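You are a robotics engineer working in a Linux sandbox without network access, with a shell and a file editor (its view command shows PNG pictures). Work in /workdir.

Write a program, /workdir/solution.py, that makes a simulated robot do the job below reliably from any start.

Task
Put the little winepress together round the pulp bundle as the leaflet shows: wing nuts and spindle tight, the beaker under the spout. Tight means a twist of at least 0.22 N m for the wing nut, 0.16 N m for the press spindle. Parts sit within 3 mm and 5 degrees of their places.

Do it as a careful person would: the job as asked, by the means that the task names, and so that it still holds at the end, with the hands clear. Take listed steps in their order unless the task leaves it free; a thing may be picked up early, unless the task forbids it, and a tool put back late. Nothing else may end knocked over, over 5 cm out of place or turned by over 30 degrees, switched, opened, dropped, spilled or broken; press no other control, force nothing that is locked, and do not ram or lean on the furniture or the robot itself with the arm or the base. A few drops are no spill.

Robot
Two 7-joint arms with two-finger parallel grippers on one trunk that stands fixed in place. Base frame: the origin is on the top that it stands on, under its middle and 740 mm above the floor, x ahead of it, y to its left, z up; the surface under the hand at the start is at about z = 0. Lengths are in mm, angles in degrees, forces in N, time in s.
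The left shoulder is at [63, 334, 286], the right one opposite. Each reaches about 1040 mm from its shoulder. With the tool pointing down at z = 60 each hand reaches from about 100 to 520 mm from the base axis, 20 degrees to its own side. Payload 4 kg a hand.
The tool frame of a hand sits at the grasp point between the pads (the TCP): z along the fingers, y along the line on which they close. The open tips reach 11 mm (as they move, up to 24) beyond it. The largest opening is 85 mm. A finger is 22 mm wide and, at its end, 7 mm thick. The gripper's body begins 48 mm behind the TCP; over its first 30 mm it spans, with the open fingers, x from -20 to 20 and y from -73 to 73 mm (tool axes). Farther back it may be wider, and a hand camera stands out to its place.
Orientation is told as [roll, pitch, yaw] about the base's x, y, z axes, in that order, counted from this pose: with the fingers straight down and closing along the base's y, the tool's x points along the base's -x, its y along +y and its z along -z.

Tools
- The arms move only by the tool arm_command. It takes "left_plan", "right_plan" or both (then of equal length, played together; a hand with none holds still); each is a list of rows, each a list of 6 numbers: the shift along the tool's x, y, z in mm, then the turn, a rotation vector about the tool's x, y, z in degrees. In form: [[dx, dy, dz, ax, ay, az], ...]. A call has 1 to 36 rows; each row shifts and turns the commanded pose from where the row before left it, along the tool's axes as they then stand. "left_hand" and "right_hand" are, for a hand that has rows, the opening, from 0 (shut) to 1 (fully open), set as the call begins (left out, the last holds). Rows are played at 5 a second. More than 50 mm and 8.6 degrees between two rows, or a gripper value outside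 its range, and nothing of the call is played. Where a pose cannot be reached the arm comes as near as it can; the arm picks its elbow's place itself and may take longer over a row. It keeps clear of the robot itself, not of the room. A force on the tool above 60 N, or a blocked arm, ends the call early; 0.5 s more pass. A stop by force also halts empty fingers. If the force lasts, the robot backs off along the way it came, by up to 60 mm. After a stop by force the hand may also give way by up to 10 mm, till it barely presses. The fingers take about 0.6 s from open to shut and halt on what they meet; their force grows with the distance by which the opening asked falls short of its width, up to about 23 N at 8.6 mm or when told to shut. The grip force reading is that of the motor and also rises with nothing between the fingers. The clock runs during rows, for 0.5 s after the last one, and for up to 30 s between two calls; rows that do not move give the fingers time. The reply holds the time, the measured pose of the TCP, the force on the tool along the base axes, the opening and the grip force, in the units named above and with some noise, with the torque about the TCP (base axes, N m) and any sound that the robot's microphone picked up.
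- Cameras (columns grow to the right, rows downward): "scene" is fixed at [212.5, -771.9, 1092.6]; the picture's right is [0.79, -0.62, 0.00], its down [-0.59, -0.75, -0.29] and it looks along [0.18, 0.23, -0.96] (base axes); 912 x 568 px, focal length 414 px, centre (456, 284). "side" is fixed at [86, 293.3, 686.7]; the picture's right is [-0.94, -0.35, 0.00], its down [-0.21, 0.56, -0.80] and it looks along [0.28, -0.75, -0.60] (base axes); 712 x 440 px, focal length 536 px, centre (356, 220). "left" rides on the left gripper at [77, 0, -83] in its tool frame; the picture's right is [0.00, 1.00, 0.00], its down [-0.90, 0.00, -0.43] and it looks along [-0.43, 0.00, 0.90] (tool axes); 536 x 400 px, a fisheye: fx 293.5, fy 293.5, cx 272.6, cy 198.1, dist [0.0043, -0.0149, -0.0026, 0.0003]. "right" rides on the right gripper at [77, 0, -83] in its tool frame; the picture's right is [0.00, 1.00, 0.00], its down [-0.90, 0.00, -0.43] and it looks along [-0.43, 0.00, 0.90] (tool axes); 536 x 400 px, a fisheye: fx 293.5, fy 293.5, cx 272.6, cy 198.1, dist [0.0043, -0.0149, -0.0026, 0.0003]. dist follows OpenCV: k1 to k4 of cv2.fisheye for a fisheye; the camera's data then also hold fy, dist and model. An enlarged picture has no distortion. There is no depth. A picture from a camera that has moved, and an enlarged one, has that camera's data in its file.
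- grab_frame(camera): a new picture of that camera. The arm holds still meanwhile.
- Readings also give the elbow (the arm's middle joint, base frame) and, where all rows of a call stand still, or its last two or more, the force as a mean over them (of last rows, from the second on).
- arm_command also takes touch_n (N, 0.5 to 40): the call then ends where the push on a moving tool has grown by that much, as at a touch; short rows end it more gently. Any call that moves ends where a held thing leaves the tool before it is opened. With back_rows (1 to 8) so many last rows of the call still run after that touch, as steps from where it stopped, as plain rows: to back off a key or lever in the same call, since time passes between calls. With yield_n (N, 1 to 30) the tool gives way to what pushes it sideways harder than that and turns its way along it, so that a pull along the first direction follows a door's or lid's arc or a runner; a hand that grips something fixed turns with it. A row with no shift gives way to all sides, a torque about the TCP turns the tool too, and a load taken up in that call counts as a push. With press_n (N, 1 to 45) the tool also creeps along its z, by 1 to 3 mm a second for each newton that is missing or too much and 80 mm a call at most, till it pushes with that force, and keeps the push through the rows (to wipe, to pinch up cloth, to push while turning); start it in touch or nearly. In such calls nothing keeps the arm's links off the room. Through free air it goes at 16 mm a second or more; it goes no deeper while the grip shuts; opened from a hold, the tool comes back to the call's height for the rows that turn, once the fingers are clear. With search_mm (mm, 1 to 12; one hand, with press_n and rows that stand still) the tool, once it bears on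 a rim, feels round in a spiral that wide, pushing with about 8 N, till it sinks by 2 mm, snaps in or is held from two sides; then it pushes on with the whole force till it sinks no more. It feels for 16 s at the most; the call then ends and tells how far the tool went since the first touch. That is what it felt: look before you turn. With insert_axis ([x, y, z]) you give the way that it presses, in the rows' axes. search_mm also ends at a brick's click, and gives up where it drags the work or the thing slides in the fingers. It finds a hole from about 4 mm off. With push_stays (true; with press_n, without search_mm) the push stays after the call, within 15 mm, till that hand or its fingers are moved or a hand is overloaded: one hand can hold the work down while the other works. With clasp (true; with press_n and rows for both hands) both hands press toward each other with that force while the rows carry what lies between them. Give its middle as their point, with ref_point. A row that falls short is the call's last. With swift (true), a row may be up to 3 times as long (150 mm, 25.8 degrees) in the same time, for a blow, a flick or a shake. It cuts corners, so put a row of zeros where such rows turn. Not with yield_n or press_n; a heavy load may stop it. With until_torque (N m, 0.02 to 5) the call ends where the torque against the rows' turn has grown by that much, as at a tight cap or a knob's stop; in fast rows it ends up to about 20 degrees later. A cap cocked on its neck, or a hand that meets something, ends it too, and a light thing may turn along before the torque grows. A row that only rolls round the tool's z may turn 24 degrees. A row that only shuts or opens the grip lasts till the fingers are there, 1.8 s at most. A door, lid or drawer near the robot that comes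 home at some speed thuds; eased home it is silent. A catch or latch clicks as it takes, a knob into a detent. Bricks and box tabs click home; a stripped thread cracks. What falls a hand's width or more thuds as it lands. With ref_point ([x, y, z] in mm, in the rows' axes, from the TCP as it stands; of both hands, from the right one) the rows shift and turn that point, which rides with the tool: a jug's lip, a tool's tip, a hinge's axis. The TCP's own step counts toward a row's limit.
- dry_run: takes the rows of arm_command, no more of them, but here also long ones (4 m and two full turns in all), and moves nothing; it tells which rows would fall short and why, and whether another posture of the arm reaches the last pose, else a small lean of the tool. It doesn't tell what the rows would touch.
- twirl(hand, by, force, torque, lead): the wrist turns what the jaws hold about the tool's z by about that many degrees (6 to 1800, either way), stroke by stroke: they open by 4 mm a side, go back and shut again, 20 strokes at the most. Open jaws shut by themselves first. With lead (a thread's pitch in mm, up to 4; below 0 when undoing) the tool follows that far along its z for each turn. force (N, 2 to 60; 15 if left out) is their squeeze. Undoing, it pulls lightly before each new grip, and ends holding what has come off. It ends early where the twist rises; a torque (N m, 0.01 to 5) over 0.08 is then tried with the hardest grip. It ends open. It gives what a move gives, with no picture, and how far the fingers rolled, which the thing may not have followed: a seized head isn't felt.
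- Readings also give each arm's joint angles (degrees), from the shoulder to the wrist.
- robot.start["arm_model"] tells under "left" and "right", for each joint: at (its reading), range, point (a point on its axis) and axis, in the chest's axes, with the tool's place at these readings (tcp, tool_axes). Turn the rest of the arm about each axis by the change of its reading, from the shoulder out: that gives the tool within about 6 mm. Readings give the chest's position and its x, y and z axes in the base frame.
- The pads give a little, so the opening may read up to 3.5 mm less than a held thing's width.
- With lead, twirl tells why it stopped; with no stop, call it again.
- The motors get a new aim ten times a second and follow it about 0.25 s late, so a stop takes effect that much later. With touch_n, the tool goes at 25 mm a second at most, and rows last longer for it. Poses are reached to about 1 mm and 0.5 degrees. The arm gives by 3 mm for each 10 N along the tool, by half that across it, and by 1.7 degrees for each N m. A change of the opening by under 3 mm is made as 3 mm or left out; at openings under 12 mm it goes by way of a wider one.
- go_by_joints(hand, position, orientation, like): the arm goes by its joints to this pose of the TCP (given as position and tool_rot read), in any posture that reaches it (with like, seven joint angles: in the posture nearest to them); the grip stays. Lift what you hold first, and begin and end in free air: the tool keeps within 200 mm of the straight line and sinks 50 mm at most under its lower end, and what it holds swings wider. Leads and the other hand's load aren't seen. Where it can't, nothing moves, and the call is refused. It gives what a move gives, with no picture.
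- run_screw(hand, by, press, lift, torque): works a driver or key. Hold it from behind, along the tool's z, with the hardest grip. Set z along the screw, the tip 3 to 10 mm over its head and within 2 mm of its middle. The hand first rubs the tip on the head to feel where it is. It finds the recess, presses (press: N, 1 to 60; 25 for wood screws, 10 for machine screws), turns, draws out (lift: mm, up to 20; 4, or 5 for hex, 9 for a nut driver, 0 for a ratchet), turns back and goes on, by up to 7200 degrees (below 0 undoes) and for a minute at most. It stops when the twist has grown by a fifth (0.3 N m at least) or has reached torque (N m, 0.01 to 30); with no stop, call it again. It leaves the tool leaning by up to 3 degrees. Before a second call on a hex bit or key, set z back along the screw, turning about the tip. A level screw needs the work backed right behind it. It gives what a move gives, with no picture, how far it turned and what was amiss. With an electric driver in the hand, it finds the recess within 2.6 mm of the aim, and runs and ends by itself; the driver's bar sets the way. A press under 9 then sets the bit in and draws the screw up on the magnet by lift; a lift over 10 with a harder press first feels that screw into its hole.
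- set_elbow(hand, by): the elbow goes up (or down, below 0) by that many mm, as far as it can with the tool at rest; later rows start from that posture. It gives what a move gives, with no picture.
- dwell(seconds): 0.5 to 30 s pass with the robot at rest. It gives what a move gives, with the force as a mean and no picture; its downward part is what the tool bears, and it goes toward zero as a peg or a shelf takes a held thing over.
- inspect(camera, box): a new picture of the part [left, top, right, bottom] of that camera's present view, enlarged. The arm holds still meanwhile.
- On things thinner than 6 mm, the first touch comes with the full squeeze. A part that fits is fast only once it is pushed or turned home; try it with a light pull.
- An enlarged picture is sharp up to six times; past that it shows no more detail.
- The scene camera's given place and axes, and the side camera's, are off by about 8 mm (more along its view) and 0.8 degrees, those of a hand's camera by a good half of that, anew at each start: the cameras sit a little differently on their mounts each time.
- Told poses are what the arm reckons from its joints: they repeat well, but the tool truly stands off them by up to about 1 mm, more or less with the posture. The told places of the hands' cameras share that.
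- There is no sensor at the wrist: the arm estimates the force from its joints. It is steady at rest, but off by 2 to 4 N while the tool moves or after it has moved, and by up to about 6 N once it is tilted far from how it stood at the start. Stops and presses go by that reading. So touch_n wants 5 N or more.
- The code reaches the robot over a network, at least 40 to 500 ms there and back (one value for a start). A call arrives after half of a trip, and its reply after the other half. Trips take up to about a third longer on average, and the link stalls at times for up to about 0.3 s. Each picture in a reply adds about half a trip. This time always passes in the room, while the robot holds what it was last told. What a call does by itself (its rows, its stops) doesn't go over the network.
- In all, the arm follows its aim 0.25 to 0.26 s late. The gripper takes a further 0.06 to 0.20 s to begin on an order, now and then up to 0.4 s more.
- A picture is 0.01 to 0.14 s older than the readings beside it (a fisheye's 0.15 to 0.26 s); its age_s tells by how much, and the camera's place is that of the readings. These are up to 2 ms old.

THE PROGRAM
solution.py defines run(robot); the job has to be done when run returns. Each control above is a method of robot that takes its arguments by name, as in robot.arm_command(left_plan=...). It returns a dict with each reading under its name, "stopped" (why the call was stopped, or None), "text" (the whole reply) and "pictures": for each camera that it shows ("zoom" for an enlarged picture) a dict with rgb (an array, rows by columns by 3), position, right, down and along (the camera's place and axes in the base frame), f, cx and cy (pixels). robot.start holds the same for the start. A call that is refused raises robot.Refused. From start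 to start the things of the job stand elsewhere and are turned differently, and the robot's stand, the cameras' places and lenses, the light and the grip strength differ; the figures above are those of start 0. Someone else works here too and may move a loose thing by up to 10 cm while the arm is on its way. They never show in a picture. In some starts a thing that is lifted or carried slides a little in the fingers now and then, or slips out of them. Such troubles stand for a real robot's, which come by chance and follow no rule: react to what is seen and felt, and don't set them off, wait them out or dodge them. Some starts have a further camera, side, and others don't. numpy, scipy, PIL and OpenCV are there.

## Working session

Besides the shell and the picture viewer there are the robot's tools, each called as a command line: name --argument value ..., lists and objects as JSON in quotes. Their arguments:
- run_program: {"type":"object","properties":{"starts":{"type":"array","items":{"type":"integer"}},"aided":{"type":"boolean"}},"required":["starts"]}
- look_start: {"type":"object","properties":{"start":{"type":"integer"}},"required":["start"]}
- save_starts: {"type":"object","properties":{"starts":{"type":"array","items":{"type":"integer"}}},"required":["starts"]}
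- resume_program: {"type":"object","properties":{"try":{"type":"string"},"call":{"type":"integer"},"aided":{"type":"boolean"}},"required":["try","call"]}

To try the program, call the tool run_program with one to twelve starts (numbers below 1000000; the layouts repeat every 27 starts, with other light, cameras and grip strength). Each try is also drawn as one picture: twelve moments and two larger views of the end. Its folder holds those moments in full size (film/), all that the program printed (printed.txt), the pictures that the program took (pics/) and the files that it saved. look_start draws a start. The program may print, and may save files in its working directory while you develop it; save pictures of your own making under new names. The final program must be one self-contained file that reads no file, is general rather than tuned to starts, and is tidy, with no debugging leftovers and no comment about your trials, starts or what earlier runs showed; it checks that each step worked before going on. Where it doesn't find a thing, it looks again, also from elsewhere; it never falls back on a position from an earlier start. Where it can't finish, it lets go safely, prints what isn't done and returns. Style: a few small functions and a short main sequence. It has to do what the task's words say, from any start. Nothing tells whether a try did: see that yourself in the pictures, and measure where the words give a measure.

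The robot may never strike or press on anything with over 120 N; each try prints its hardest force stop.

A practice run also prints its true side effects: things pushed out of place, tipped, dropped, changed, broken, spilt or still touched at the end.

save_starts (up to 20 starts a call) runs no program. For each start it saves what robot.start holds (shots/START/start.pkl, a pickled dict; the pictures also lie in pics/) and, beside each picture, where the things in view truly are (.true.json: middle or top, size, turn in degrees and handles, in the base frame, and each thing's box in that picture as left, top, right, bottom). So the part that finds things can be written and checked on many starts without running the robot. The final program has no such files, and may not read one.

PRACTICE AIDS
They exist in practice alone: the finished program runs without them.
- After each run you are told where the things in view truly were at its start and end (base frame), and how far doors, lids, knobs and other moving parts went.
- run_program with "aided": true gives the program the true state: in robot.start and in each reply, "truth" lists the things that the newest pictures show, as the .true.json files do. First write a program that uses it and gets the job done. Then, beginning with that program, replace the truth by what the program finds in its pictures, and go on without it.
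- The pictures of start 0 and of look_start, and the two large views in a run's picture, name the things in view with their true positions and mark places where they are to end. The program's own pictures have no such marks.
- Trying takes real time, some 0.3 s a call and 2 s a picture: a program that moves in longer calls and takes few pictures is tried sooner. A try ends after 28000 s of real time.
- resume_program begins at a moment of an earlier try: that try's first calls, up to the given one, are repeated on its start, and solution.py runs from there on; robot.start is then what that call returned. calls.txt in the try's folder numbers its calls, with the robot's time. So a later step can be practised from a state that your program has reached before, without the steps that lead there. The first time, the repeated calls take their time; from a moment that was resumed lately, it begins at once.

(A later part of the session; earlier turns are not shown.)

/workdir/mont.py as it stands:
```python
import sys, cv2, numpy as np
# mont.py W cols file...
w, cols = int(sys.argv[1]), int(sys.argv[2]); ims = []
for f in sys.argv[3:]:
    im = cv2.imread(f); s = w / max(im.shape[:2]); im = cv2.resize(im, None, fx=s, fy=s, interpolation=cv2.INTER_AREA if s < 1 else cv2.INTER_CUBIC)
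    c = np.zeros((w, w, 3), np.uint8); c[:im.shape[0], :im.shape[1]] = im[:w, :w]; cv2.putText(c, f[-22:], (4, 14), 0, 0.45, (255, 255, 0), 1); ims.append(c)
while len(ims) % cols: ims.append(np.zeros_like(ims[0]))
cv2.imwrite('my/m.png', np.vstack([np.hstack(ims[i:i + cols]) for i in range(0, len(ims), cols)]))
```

View /workdir/my/m.png

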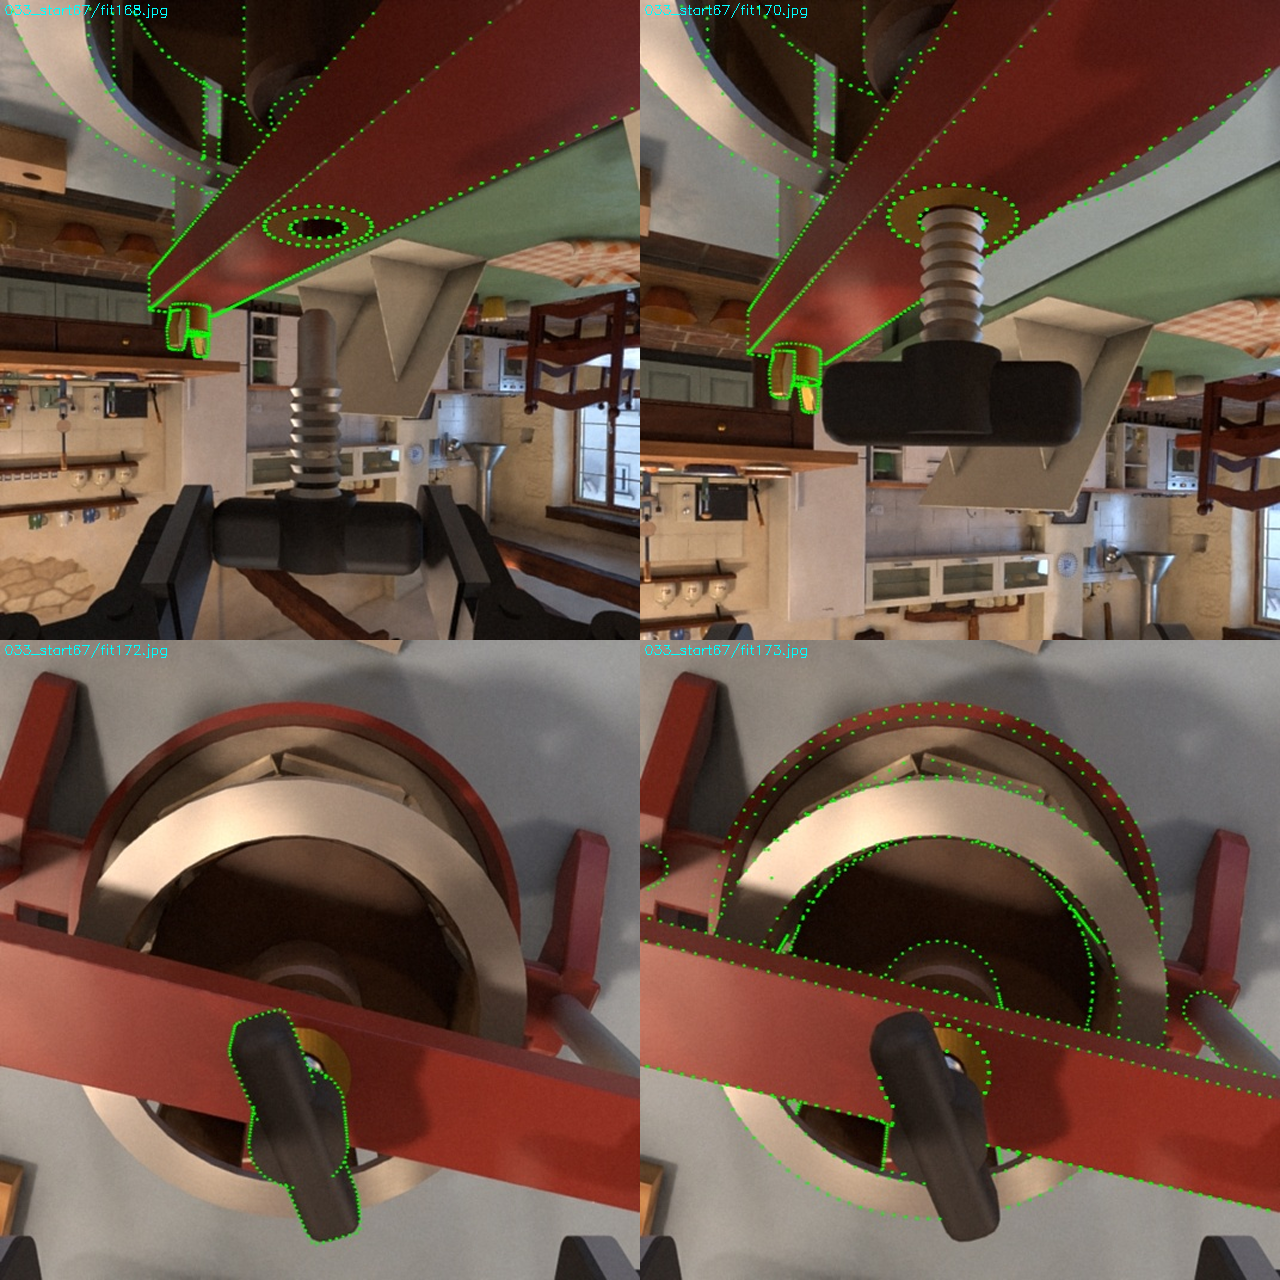

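```bash
cd /workdir && grep -v "^   t \|travel" runs/033_start68/log.txt | cut -c1-170 | head -50; cat src/35_parts.py; ls runs/033_start68/pics | head -60 | tr '\n' ' '
```

```text
  candidate base [ 232.9 -117.1    4.1   -0.4    0.2 -170.8] 0.52 0.48
  candidate base [ 232.7 -117.6    4.1   -0.     0.1   28.7] 0.36 0.32
  candidate base [ 232.8 -117.5    4.4    0.    -0.   148. ] 0.37 0.33
  candidate base [ 232.4 -117.6    4.1   -0.3    0.2  -50.5] 0.34 0.31
found base [ 232.9 -117.1    4.1   -0.4    0.2 -170.8]
  candidate leaflet [ -63.6 -380.4    0.7    0.5    0.3   -0.4] 0.29 0.2
  candidate leaflet [ -64.2 -412.7   -0.1    0.3   -0.1   -0.5] 0.24 0.15
  candidate leaflet [ -64.1 -431.3    0.5    0.8    0.2   -0.5] 0.32 0.21
  candidate leaflet [ -64.2 -457.9    0.3    0.     0.1   -0.2] 0.27 0.17
found leaflet [ -64.1 -431.3    0.5    0.8    0.2   -0.5]
calibration fit 0.58 
     -> fit001
calibration fit 0.59 
     -> fit002
calibration fit 0.59 
     -> fit003
calibration fit 0.59 
     -> fit004
calibration fit 0.58 
     -> fit005
calibrated [-2.0, 5.23, 6.07, 0.22, 0.1, 0.06, 3.13, -2.71, 0.01, -0.1, 0.04, 0.07] 0.28
calibration fit 0.4 [ 1.9  0.  -1.2 -0.   0.   0. ]
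     -> fit006
calibrated [-2.0, 5.23, 6.07, 0.22, 0.1, 0.06, 3.13, -2.71, 0.01, -0.1, 0.04, 0.07] 0.28
  candidate rack [ 305.4 -494.6   -0.1    0.     0.    13.1] 0.13 0.0
  candidate rack [ 299.8 -522.     0.1    0.1   -0.   161.5] 0.1 0.0
  candidate rack [ 318.1 -492.1    0.     0.    -0.1   15.1] 0.14 0.0
  candidate rack [ 319.1 -530.9   -0.1   -0.1    0.1  179.5] 0.17 0.01
  candidate rack [ 295.7 -502.8    0.1    0.1   -0.1   11.1] 0.14 0.01
  candidate rack [ 321.8 -495.4   -0.2    0.2    0.1    2.2] 0.17 0.01
  candidate rack [ 296.8 -536.7    0.     0.     0.1  178.4] 0.17 0.01
  candidate rack [ 321.4 -534.5   -0.2    0.1    0.2  175.9] 0.15 0.01
GAVE UP the rack is not to be seen


# ---------------------------------------------------------------- the parts, and finding them

class Kind:
    """A kind of part.

    In a close view its edges match at least as well as match. tint is its hue, saturation and
    brightness against the table, each with its scatter, and spots are points that show it. It looks
    the same after a turn by period (0: by any). rests are the ways in which it can lie, and falls
    further ones after a mishap, give or take slack in mm and degrees; lying it may roll by so much.
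    Each pinch is a frame between the pads with its y along their closing, the width there, how far
    the fingertips go below it, and how far they may lean. The weak pinches only serve to set it
    down in another way.
    """

    def __init__(self, name, shape, match, tint, spots, period=0, pinches=(), weak=(), rests=(np.eye(4),),
                 falls=(), slack=0.4, roll=0):
        self.name, self.shape, self.match, self.tint, self.spots = name, shape, match, np.array(tint), np.array(spots)
        self.period, self.pinches, self.weak = period, list(pinches), list(weak)
        self.rests, self.falls, self.slack, self.roll = list(rests), list(falls), slack, roll
        self.middle = (shape.skin.min(0) + shape.skin.max(0)) / 2
        self.radius = norm(shape.skin - self.middle, axis=1).max()

    def centre(self, X):
        return placed(X, self.middle[None])[0]

    def likeness(self, colours):
        """How much colours (logarithms, against the table) look like this kind: 0 to 1."""
        red, green, blue = np.moveaxis(colours, -1, 0)
        hue = np.degrees(np.arctan2(blue - green, red - green))
        offsets = np.stack([(hue - self.tint[0, 0] + 180) % 360 - 180,
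                            np.hypot(red - green, blue - green) - self.tint[1, 0],
                            (red + green + blue) / 3 - self.tint[2, 0]], -1)
        return np.exp(-0.5 * ((offsets / self.tint[:, 1]) ** 2).sum(-1)).astype(np.float32)

    def stances(self, fallen=False):
        """The poses in which such a part can rest with its middle over the origin."""
        for rest in self.rests + self.falls * fallen:
            rest = pose(*-self.centre(rest)[:2]) @ rest
            period = self.period if tilt(rest) < 45 else 360
            for yaw in np.linspace(0, period, int(np.radians(period) * self.radius / 6) + 1, endpoint=False):
                yield pose(yaw=yaw) @ rest

    def fit(self, X, views, others, reach, slack=None, turn=None):
        """The pose of such a part that lies within about reach of X, and how well it matches."""
        slack, lies = slack or self.slack, tilt(X) > 45
        turn = turn or (np.degrees(reach / self.radius) if self.period or lies else 0)
        spread = reach, reach, slack, slack, slack + self.roll * lies, turn
        return fit(self.shape, X, views, spread, others, pose(*self.centre(X), bearing(X[:3, 0])))


def all_round(frame, *pinch, by=15, over=180):
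    return [(pose(yaw=yaw) @ frame, *pinch) for yaw in range(0, over, by)]


ANY = (0, 1000)
OAK = (-51, 9), (0.44, 0.16), ANY
KINDS = {kind.name: kind for kind in (
    Kind('base', PRESS, 0.2, ((-12, 10), (0.5, 0.2), ANY), circle(89, 70, corners=12), 360),
    Kind('leaflet', LEAFLET, 0.2, ((-47, 20), (0.14, 0.1), (0.05, 0.4)), box((10,), range(-200, 201, 25), (17,)), 360),
    Kind('rack', RACK, 0.2, OAK, box((-70, -26, 26, 70), (-60, -24, 24, 60), (20,)), 180),
    Kind('block', BLOCK, 0.2, OAK, box((-20, 20), (-20, 20), (30,)), 90),
    Kind('beam', BEAM, 0.38, ((-9, 10), (0.78, 0.25), ANY), box((-135, -90, -40, 40, 90, 135), (-10, 10), (18,)), 180,
         [(pose(z=10), 34, 7, 30)]),
    Kind('hoop', HOOP, 0.35, (ANY, (0.07, 0.15), (0.15, 0.5)), circle(63, 19, corners=12), 0,
         all_round(pose(0, 63, 14), 15, 4, 20, over=360)),
    Kind('follower', FOLLOWER, 0.33, ((-37, 10), (0.41, 0.15), (-0.67, 0.35)), circle(40, 13, corners=12), 0,
         all_round(pose(z=34), 40, 8, 40)),
    Kind('bundle', BUNDLE, 0.18, ((-5, 18), (0.27, 0.12), ANY), circle(32, 32, corners=12), 0,
         all_round(pose(z=47), 20.5, 8, 40), rests=[pose(z=4)], slack=2),
    Kind('stave', STAVE, 0.3, OAK, box((-12, 0, 12), (0,), (10, 47, 84)), 180,
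         [(pose(z=84), 9, 10, 45), (pose(z=84, yaw=90), 34, 3.5, 50)],
         [(pose(z=z, yaw=90), 34, 3.5, 50) for z in (47, 10)], rests=[pose(z=4.5, roll=90)],
         falls=[pose(z=17, pitch=90)], slack=1),
    Kind('beaker', BEAKER, 0.26, ((60, 55), (0.08, 0.1), (-0.42, 0.25)), circle(22, 34, corners=12), 0,
         all_round(pose(z=30), 48, 6, 45) + all_round(pose(0, 22.7, 32), 5, 6, 45, over=360),
         falls=[pose(z=22.2, roll=86)]),
    Kind('spindle', SPINDLE, 0.23, (ANY, (0.11, 0.12), (-0.95, 0.25)), box((-22, -11, 0, 11, 22), (0,), (60,)), 180,
         [(pose(z=60.5, yaw=90), 56, 8, 50)],
         [(pose(z=37, yaw=90), 13, 7, 45)] + [(pose(x, 0, 60.5, roll=90), 16, 7, 15) for x in (-21, 21)],
         rests=[pose(z=11, roll=90)], falls=[pose(z=68.5, roll=180)], slack=1.5, roll=3),
    Kind('nut', NUT, 0.25, ((-67, 10), (0.65, 0.25), ANY), [(-17, 0, 14), (0, 0, 6), (17, 0, 14)], 180,
         [(pose(z=6.5), 18.8, 4, 10)], [(pose(z=15.5, yaw=90), 46, 9.3, 45), (pose(z=8, roll=90), 16, 6, 15)],
         rests=[pose(z=9.5, roll=90), pose()], slack=1, roll=8),
)}
POCKETS = [pose(x, y, 5) for x in (-52, 0, 52) for y in (-48, 0, 48)]
IN_BLOCK = [pose(z=5, yaw=yaw) for yaw in range(0, 180, 15)]
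HOLDERS = {'stave': ('rack', POCKETS), 'spindle': ('block', IN_BLOCK)}


class Part:
    def __init__(self, kind, X):
        self.kind, self.X = kind, X
        self.seat, self.done = None, False
        self.homes, self.tried = [], []  # where on the table it was taken from; the grips that were tried on it

    @property
    def centre(self):
        return self.kind.centre(self.X)

    @property
    def skin(self):
        return placed(self.X, self.kind.shape.skin)


class Chart:
    """The table as seen from straight above, put together from several views."""

    cell = 3
    grid = np.stack(np.meshgrid(np.arange(-90, 750, cell), np.arange(-1030, 362, cell), [0.0]), -1)[:, :, 0]

    def __init__(self, views, things):
        self.views, self.things = views, things
        self.layer = lru_cache(None)(self.draw_layer)
        self.table = np.zeros(3)
        self.table = np.median(self.draw_layer(0)[60:-60, 20:-80, 2:].reshape(-1, 3), axis=0)
        bare = blurred((np.ptp(self.layer(0)[..., 2:], axis=2) < 0.18).astype(np.float32), 4) > 0.8
        patches = cv2.findContours(bare.astype(np.uint8), cv2.RETR_EXTERNAL, cv2.CHAIN_APPROX_SIMPLE)[0]
        self.top = cv2.fillConvexPoly(np.zeros(bare.shape), cv2.convexHull(max(patches, key=cv2.contourArea)), 1)

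    def draw_layer(self, z):
        """The edge field and the colours in the plane at height z."""
        total, weight = 0, 0
        coarse = self.grid[2::4, 2::4] + (0, 0, z)
        for view in self.views:
            image = sample(blurred(view.image, 0.6), view.pixels(pose(z=z), self.grid)) - self.table.astype(np.float32)
            seen = view.shows(coarse.reshape(-1, 3), self.things).reshape(coarse.shape[:2])
            seen = seen * (400 / norm(coarse - view.camera[:3, 3], axis=2)) ** 4
            seen = cv2.resize(cv2.erode(seen, np.ones((2, 2))), image.shape[1::-1])[..., None]
            total, weight = total + np.dstack([edge_field(image), image]) * seen, weight + seen
        return (total / (weight + 1e-3)).astype(np.float32)

    def likeness(self, kind, X):
        """How well the colours at a pose suit a kind of part."""
        colours = [sample(self.layer(6 * round(p[2] / 6)), (p[None, :2] - self.grid[0, 0, :2]) / self.cell)[0, 2:]
                   for p in placed(X, kind.spots)]
        return kind.likeness(np.array(colours)).mean()

    def matches(self, kind, room, fallen):
        """The free places at which the chart looks most like a part of that kind."""
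        def at(maps, point):
            x, y = np.round(point[:2] / self.cell).astype(int)
            return np.roll(maps(6 * round(point[2] / 6)), (-y, -x), (0, 1))

        tints = lru_cache(None)(lambda z: kind.likeness(self.layer(z)[..., 2:]))
        edges = lru_cache(None)(lambda z: blurred(self.layer(z)[..., :2], 0.7))
        stances, scores = list(kind.stances(fallen)), []
        for X in stances:
            points, ways = kind.shape.outline(placed(inv(X), np.array([[0, 0, 600]]))[0])
            points, ways = placed(X, points), ways @ X[:3, :3].T
            use = np.flatnonzero((abs(ways[:, 2]) < 0.5) & (points[:, 2] < 105))
            use = use[::len(use) // 40 + 1]
            outline = sum(at(edges, p) @ d for p, d in zip(points[use], -doubled(ways[use, :2]).astype(np.float32)))
            scores.append(outline / len(use) * sum(at(tints, p) for p in placed(X, kind.spots)) / len(kind.spots))
        best, which, found = np.max(scores, 0) * self.top * (room.height(self.grid) < 10), np.argmax(scores, 0), []
        for _ in range(8 if fallen else 4):
            cell = np.unravel_index(best.argmax(), best.shape)
            found.append(pose(*self.grid[cell]) @ stances[which[cell]])
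            cv2.circle(best, (int(cell[1]), int(cell[0])), 6, 0, -1)
        return found
000_left.json 000_left.png 000_right.json 000_right.png 000_scene.json 000_scene.png 000_side.json 000_side.png 007_right.json 007_right.png 010_right.json 010_right.png 014_right.json 014_right.png 017_right.json 017_right.png 021_right.json 021_right.png 024_right.json 024_right.png 028_zoom.json 028_zoom.png 032_zoom.json 032_zoom.png 035_zoom.json 035_zoom.png 039_zoom.json 039_zoom.png 042_zoom.json 042_zoom.png 045_zoom.json 045_zoom.png 049_right.json 049_right.png 053_right.json 053_right.png 056_right.json 056_right.png 060_right.json 060_right.png 063_right.json 063_right.png 067_right.json 067_right.png 070_right.json 070_right.png 
```

View /workdir/runs/033_start68/film.png

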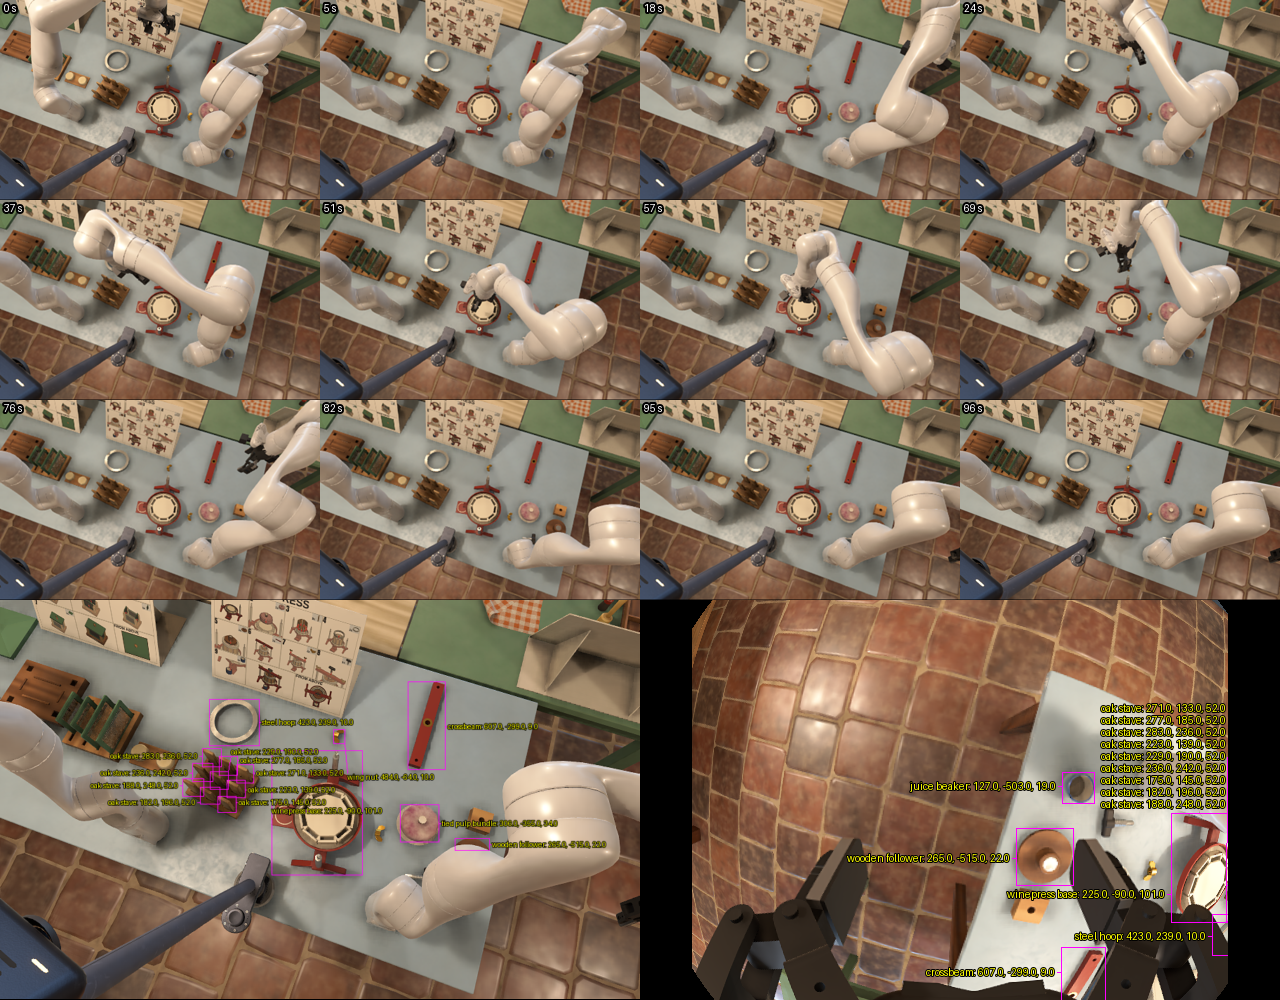

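```bash
cd /workdir && cat dv.py; cat t5.py | head -60; ls -d runs/0[23]* | tr '\n' ' '; df -h /workdir | tail -1
```

```text
import glob,json
exec(''.join(open(f).read() for f in sorted(glob.glob('src/[0-9]*.py')))+open('src/dev.py').read())
from mont import mont
def pic_of(reply): return list(reply['pictures'].values())[0]
def set_mount(start):
    s=pickle.load(open(f'shots/{start%27}/start.pkl','rb')); r,p,y=s['right_tool_rot']
    View.mount=inv(pose(*s['right_position'],y,p,r)@DOWN)@camera_pose(s['pictures']['right']); View.error=np.eye(4)
def draw(view,items,others=(),txt='',scale=1):
    im=cv2.resize(view.lens['rgb'][:,:,::-1].copy(),None,fx=scale,fy=scale,interpolation=cv2.INTER_CUBIC)
    for shape,X in items:
        for u in view.pixels(X,view.edges(shape,X,others)[0]):
            cv2.circle(im,tuple(int(round(((c+.5)*scale-.5)*16)) for c in u),10,(0,255,0),-1,cv2.LINE_AA,4)
    cv2.putText(im,txt,(3,18),0,0.55,(0,255,255),2)
    return im
def truth(s):
    out={}
    for cam in ('scene','side','right','left'):
        try: d=json.load(open(f'shots/{s%27}/pics/000_{cam}.true.json'))
        except Exception: continue
        for t in d['things']: out[(t['name'],tuple(t['centre']))]=t
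    return list(out.values())
def runview(f,width=85):
    d=json.load(open(f[:-4]+'.json')); d['rgb']=cv2.imread(f)[:,:,::-1]; return View(d,width)
def dataset(s):
    d=sorted(glob.glob(f'runs/01[5-9]_start{s}'))[0]
    fs=sorted(glob.glob(d+'/pics/*_right.png')); j=json.load(open(fs[0][:-4]+'.json'))
    st=pickle.load(open(f'shots/{s%27}/start.pkl','rb'))
    set_mount(s)
    return [runview(f) for f in fs[1:]],[runview(f) for f in sorted(glob.glob(d+'/pics/*_zoom.png'))]
def true_base(s):
    t=[t for t in truth(s) if t['name']=='winepress base'][0]
    return pose(*t['centre'][:2],0,t['yaw'])@pose(0,27.5)
def zoom_at(run,t,width=85):
    calls=[float(l.split()[1]) for l in open(f'runs/{run}/calls.txt') if 'inspect' in l]
    return runview(sorted(glob.glob(f'runs/{run}/pics/*_zoom.png'))[next(i for i,c in enumerate(calls) if c>=t)],width)
exec(open('dv.py').read())
import sys,types
_LOG[0]=open('/dev/null','w')
def mock(run,tag):
    st=pickle.load(open(f'runs/{run}/state_{tag}.pkl','rb')); View.error,View.mount=st[1],st[2]
    b=Bench.__new__(Bench); b.parts=[]; b.held=None; b.hand=types.SimpleNamespace(aim=pose(350,-450,300,90)@DOWN)
    for n,X,d,o,s in st[0]:
        p=Part(KINDS[n],X); p.done=d; p.homes=[] if o is None else o if isinstance(o,list) else [o]; b.parts.append(p)
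    return b
def jobof(i):
    k=dict(STEPS[i][1].keywords); n,seats,every=k.pop('name'),k.pop('seats'),k.pop('every')
    return n,Job(np.concatenate([spun(s,every) for s in seats]),**k)
if __name__=='__main__':
  for d in sorted(glob.glob('runs/026_start*')):
    run=d[5:]; out=[]
    for i,tag in ((6,'beam0'),(8,'tightnut1'),(10,'tightspindle0')):
        if not os.path.exists(f'{d}/state_{tag}.pkl'): continue
        b=mock(run,tag); n,job=jobof(i)
        for p in b.all(n):
            t=time.time(); g=plan(b,p,job)
            if g is None: out.append(f'{n}:NONE'); continue
            end=g.job.frame(b)@g.seat@inv(p.X)@g.T
            s=f'{n}:{"D" if g.job is job else "S%.0f"%tilt(g.seat)} {g.cost:.1f} l{180-tilt(g.T):.0f}/{180-tilt(end):.0f} {time.time()-t:.0f}s'
            if n=='beaker':
                p.X=b.base.X@g.seat@pose(2,2); g2=plan(b,p,job); s+=f' w{g.width} re:'+('None' if g2 is None else f'{g2.cost:.1f}')
            out.append(s)
    print(run[-2:]," | ".join(out),flush=True)
runs/020_start27 runs/020_start28 runs/021_start28 runs/022_start27 runs/023_start28 runs/024_start39 runs/024_start40 runs/024_start41 runs/024_start46 runs/025_start46 runs/026_start39 runs/026_start40 runs/026_start41 runs/026_start42 runs/026_start43 runs/026_start44 runs/026_start45 runs/026_start46 runs/026_start47 runs/026_start48 runs/026_start49 runs/026_start50 runs/027_start41 runs/028_start51 runs/028_start52 runs/028_start53 runs/028_start54 runs/029_start51 runs/029_start52 runs/030_start51 runs/030_start52 runs/030_start53 runs/030_start54 runs/030_start55 runs/030_start56 runs/030_start57 runs/030_start58 runs/031_start59 runs/031_start60 runs/031_start61 runs/031_start62 runs/031_start63 runs/031_start64 runs/031_start65 runs/031_start66 runs/032_start61 runs/033_start67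 runs/033_start68 runs/033_start69 runs/033_start70 runs/033_start71 runs/033_start72 runs/033_start73 runs/033_start86 runs/033_start88 runs/033_start89 runs/033_start92 runs/033_start93 /dev/vda        252G  5.0G   77G   7% /
```

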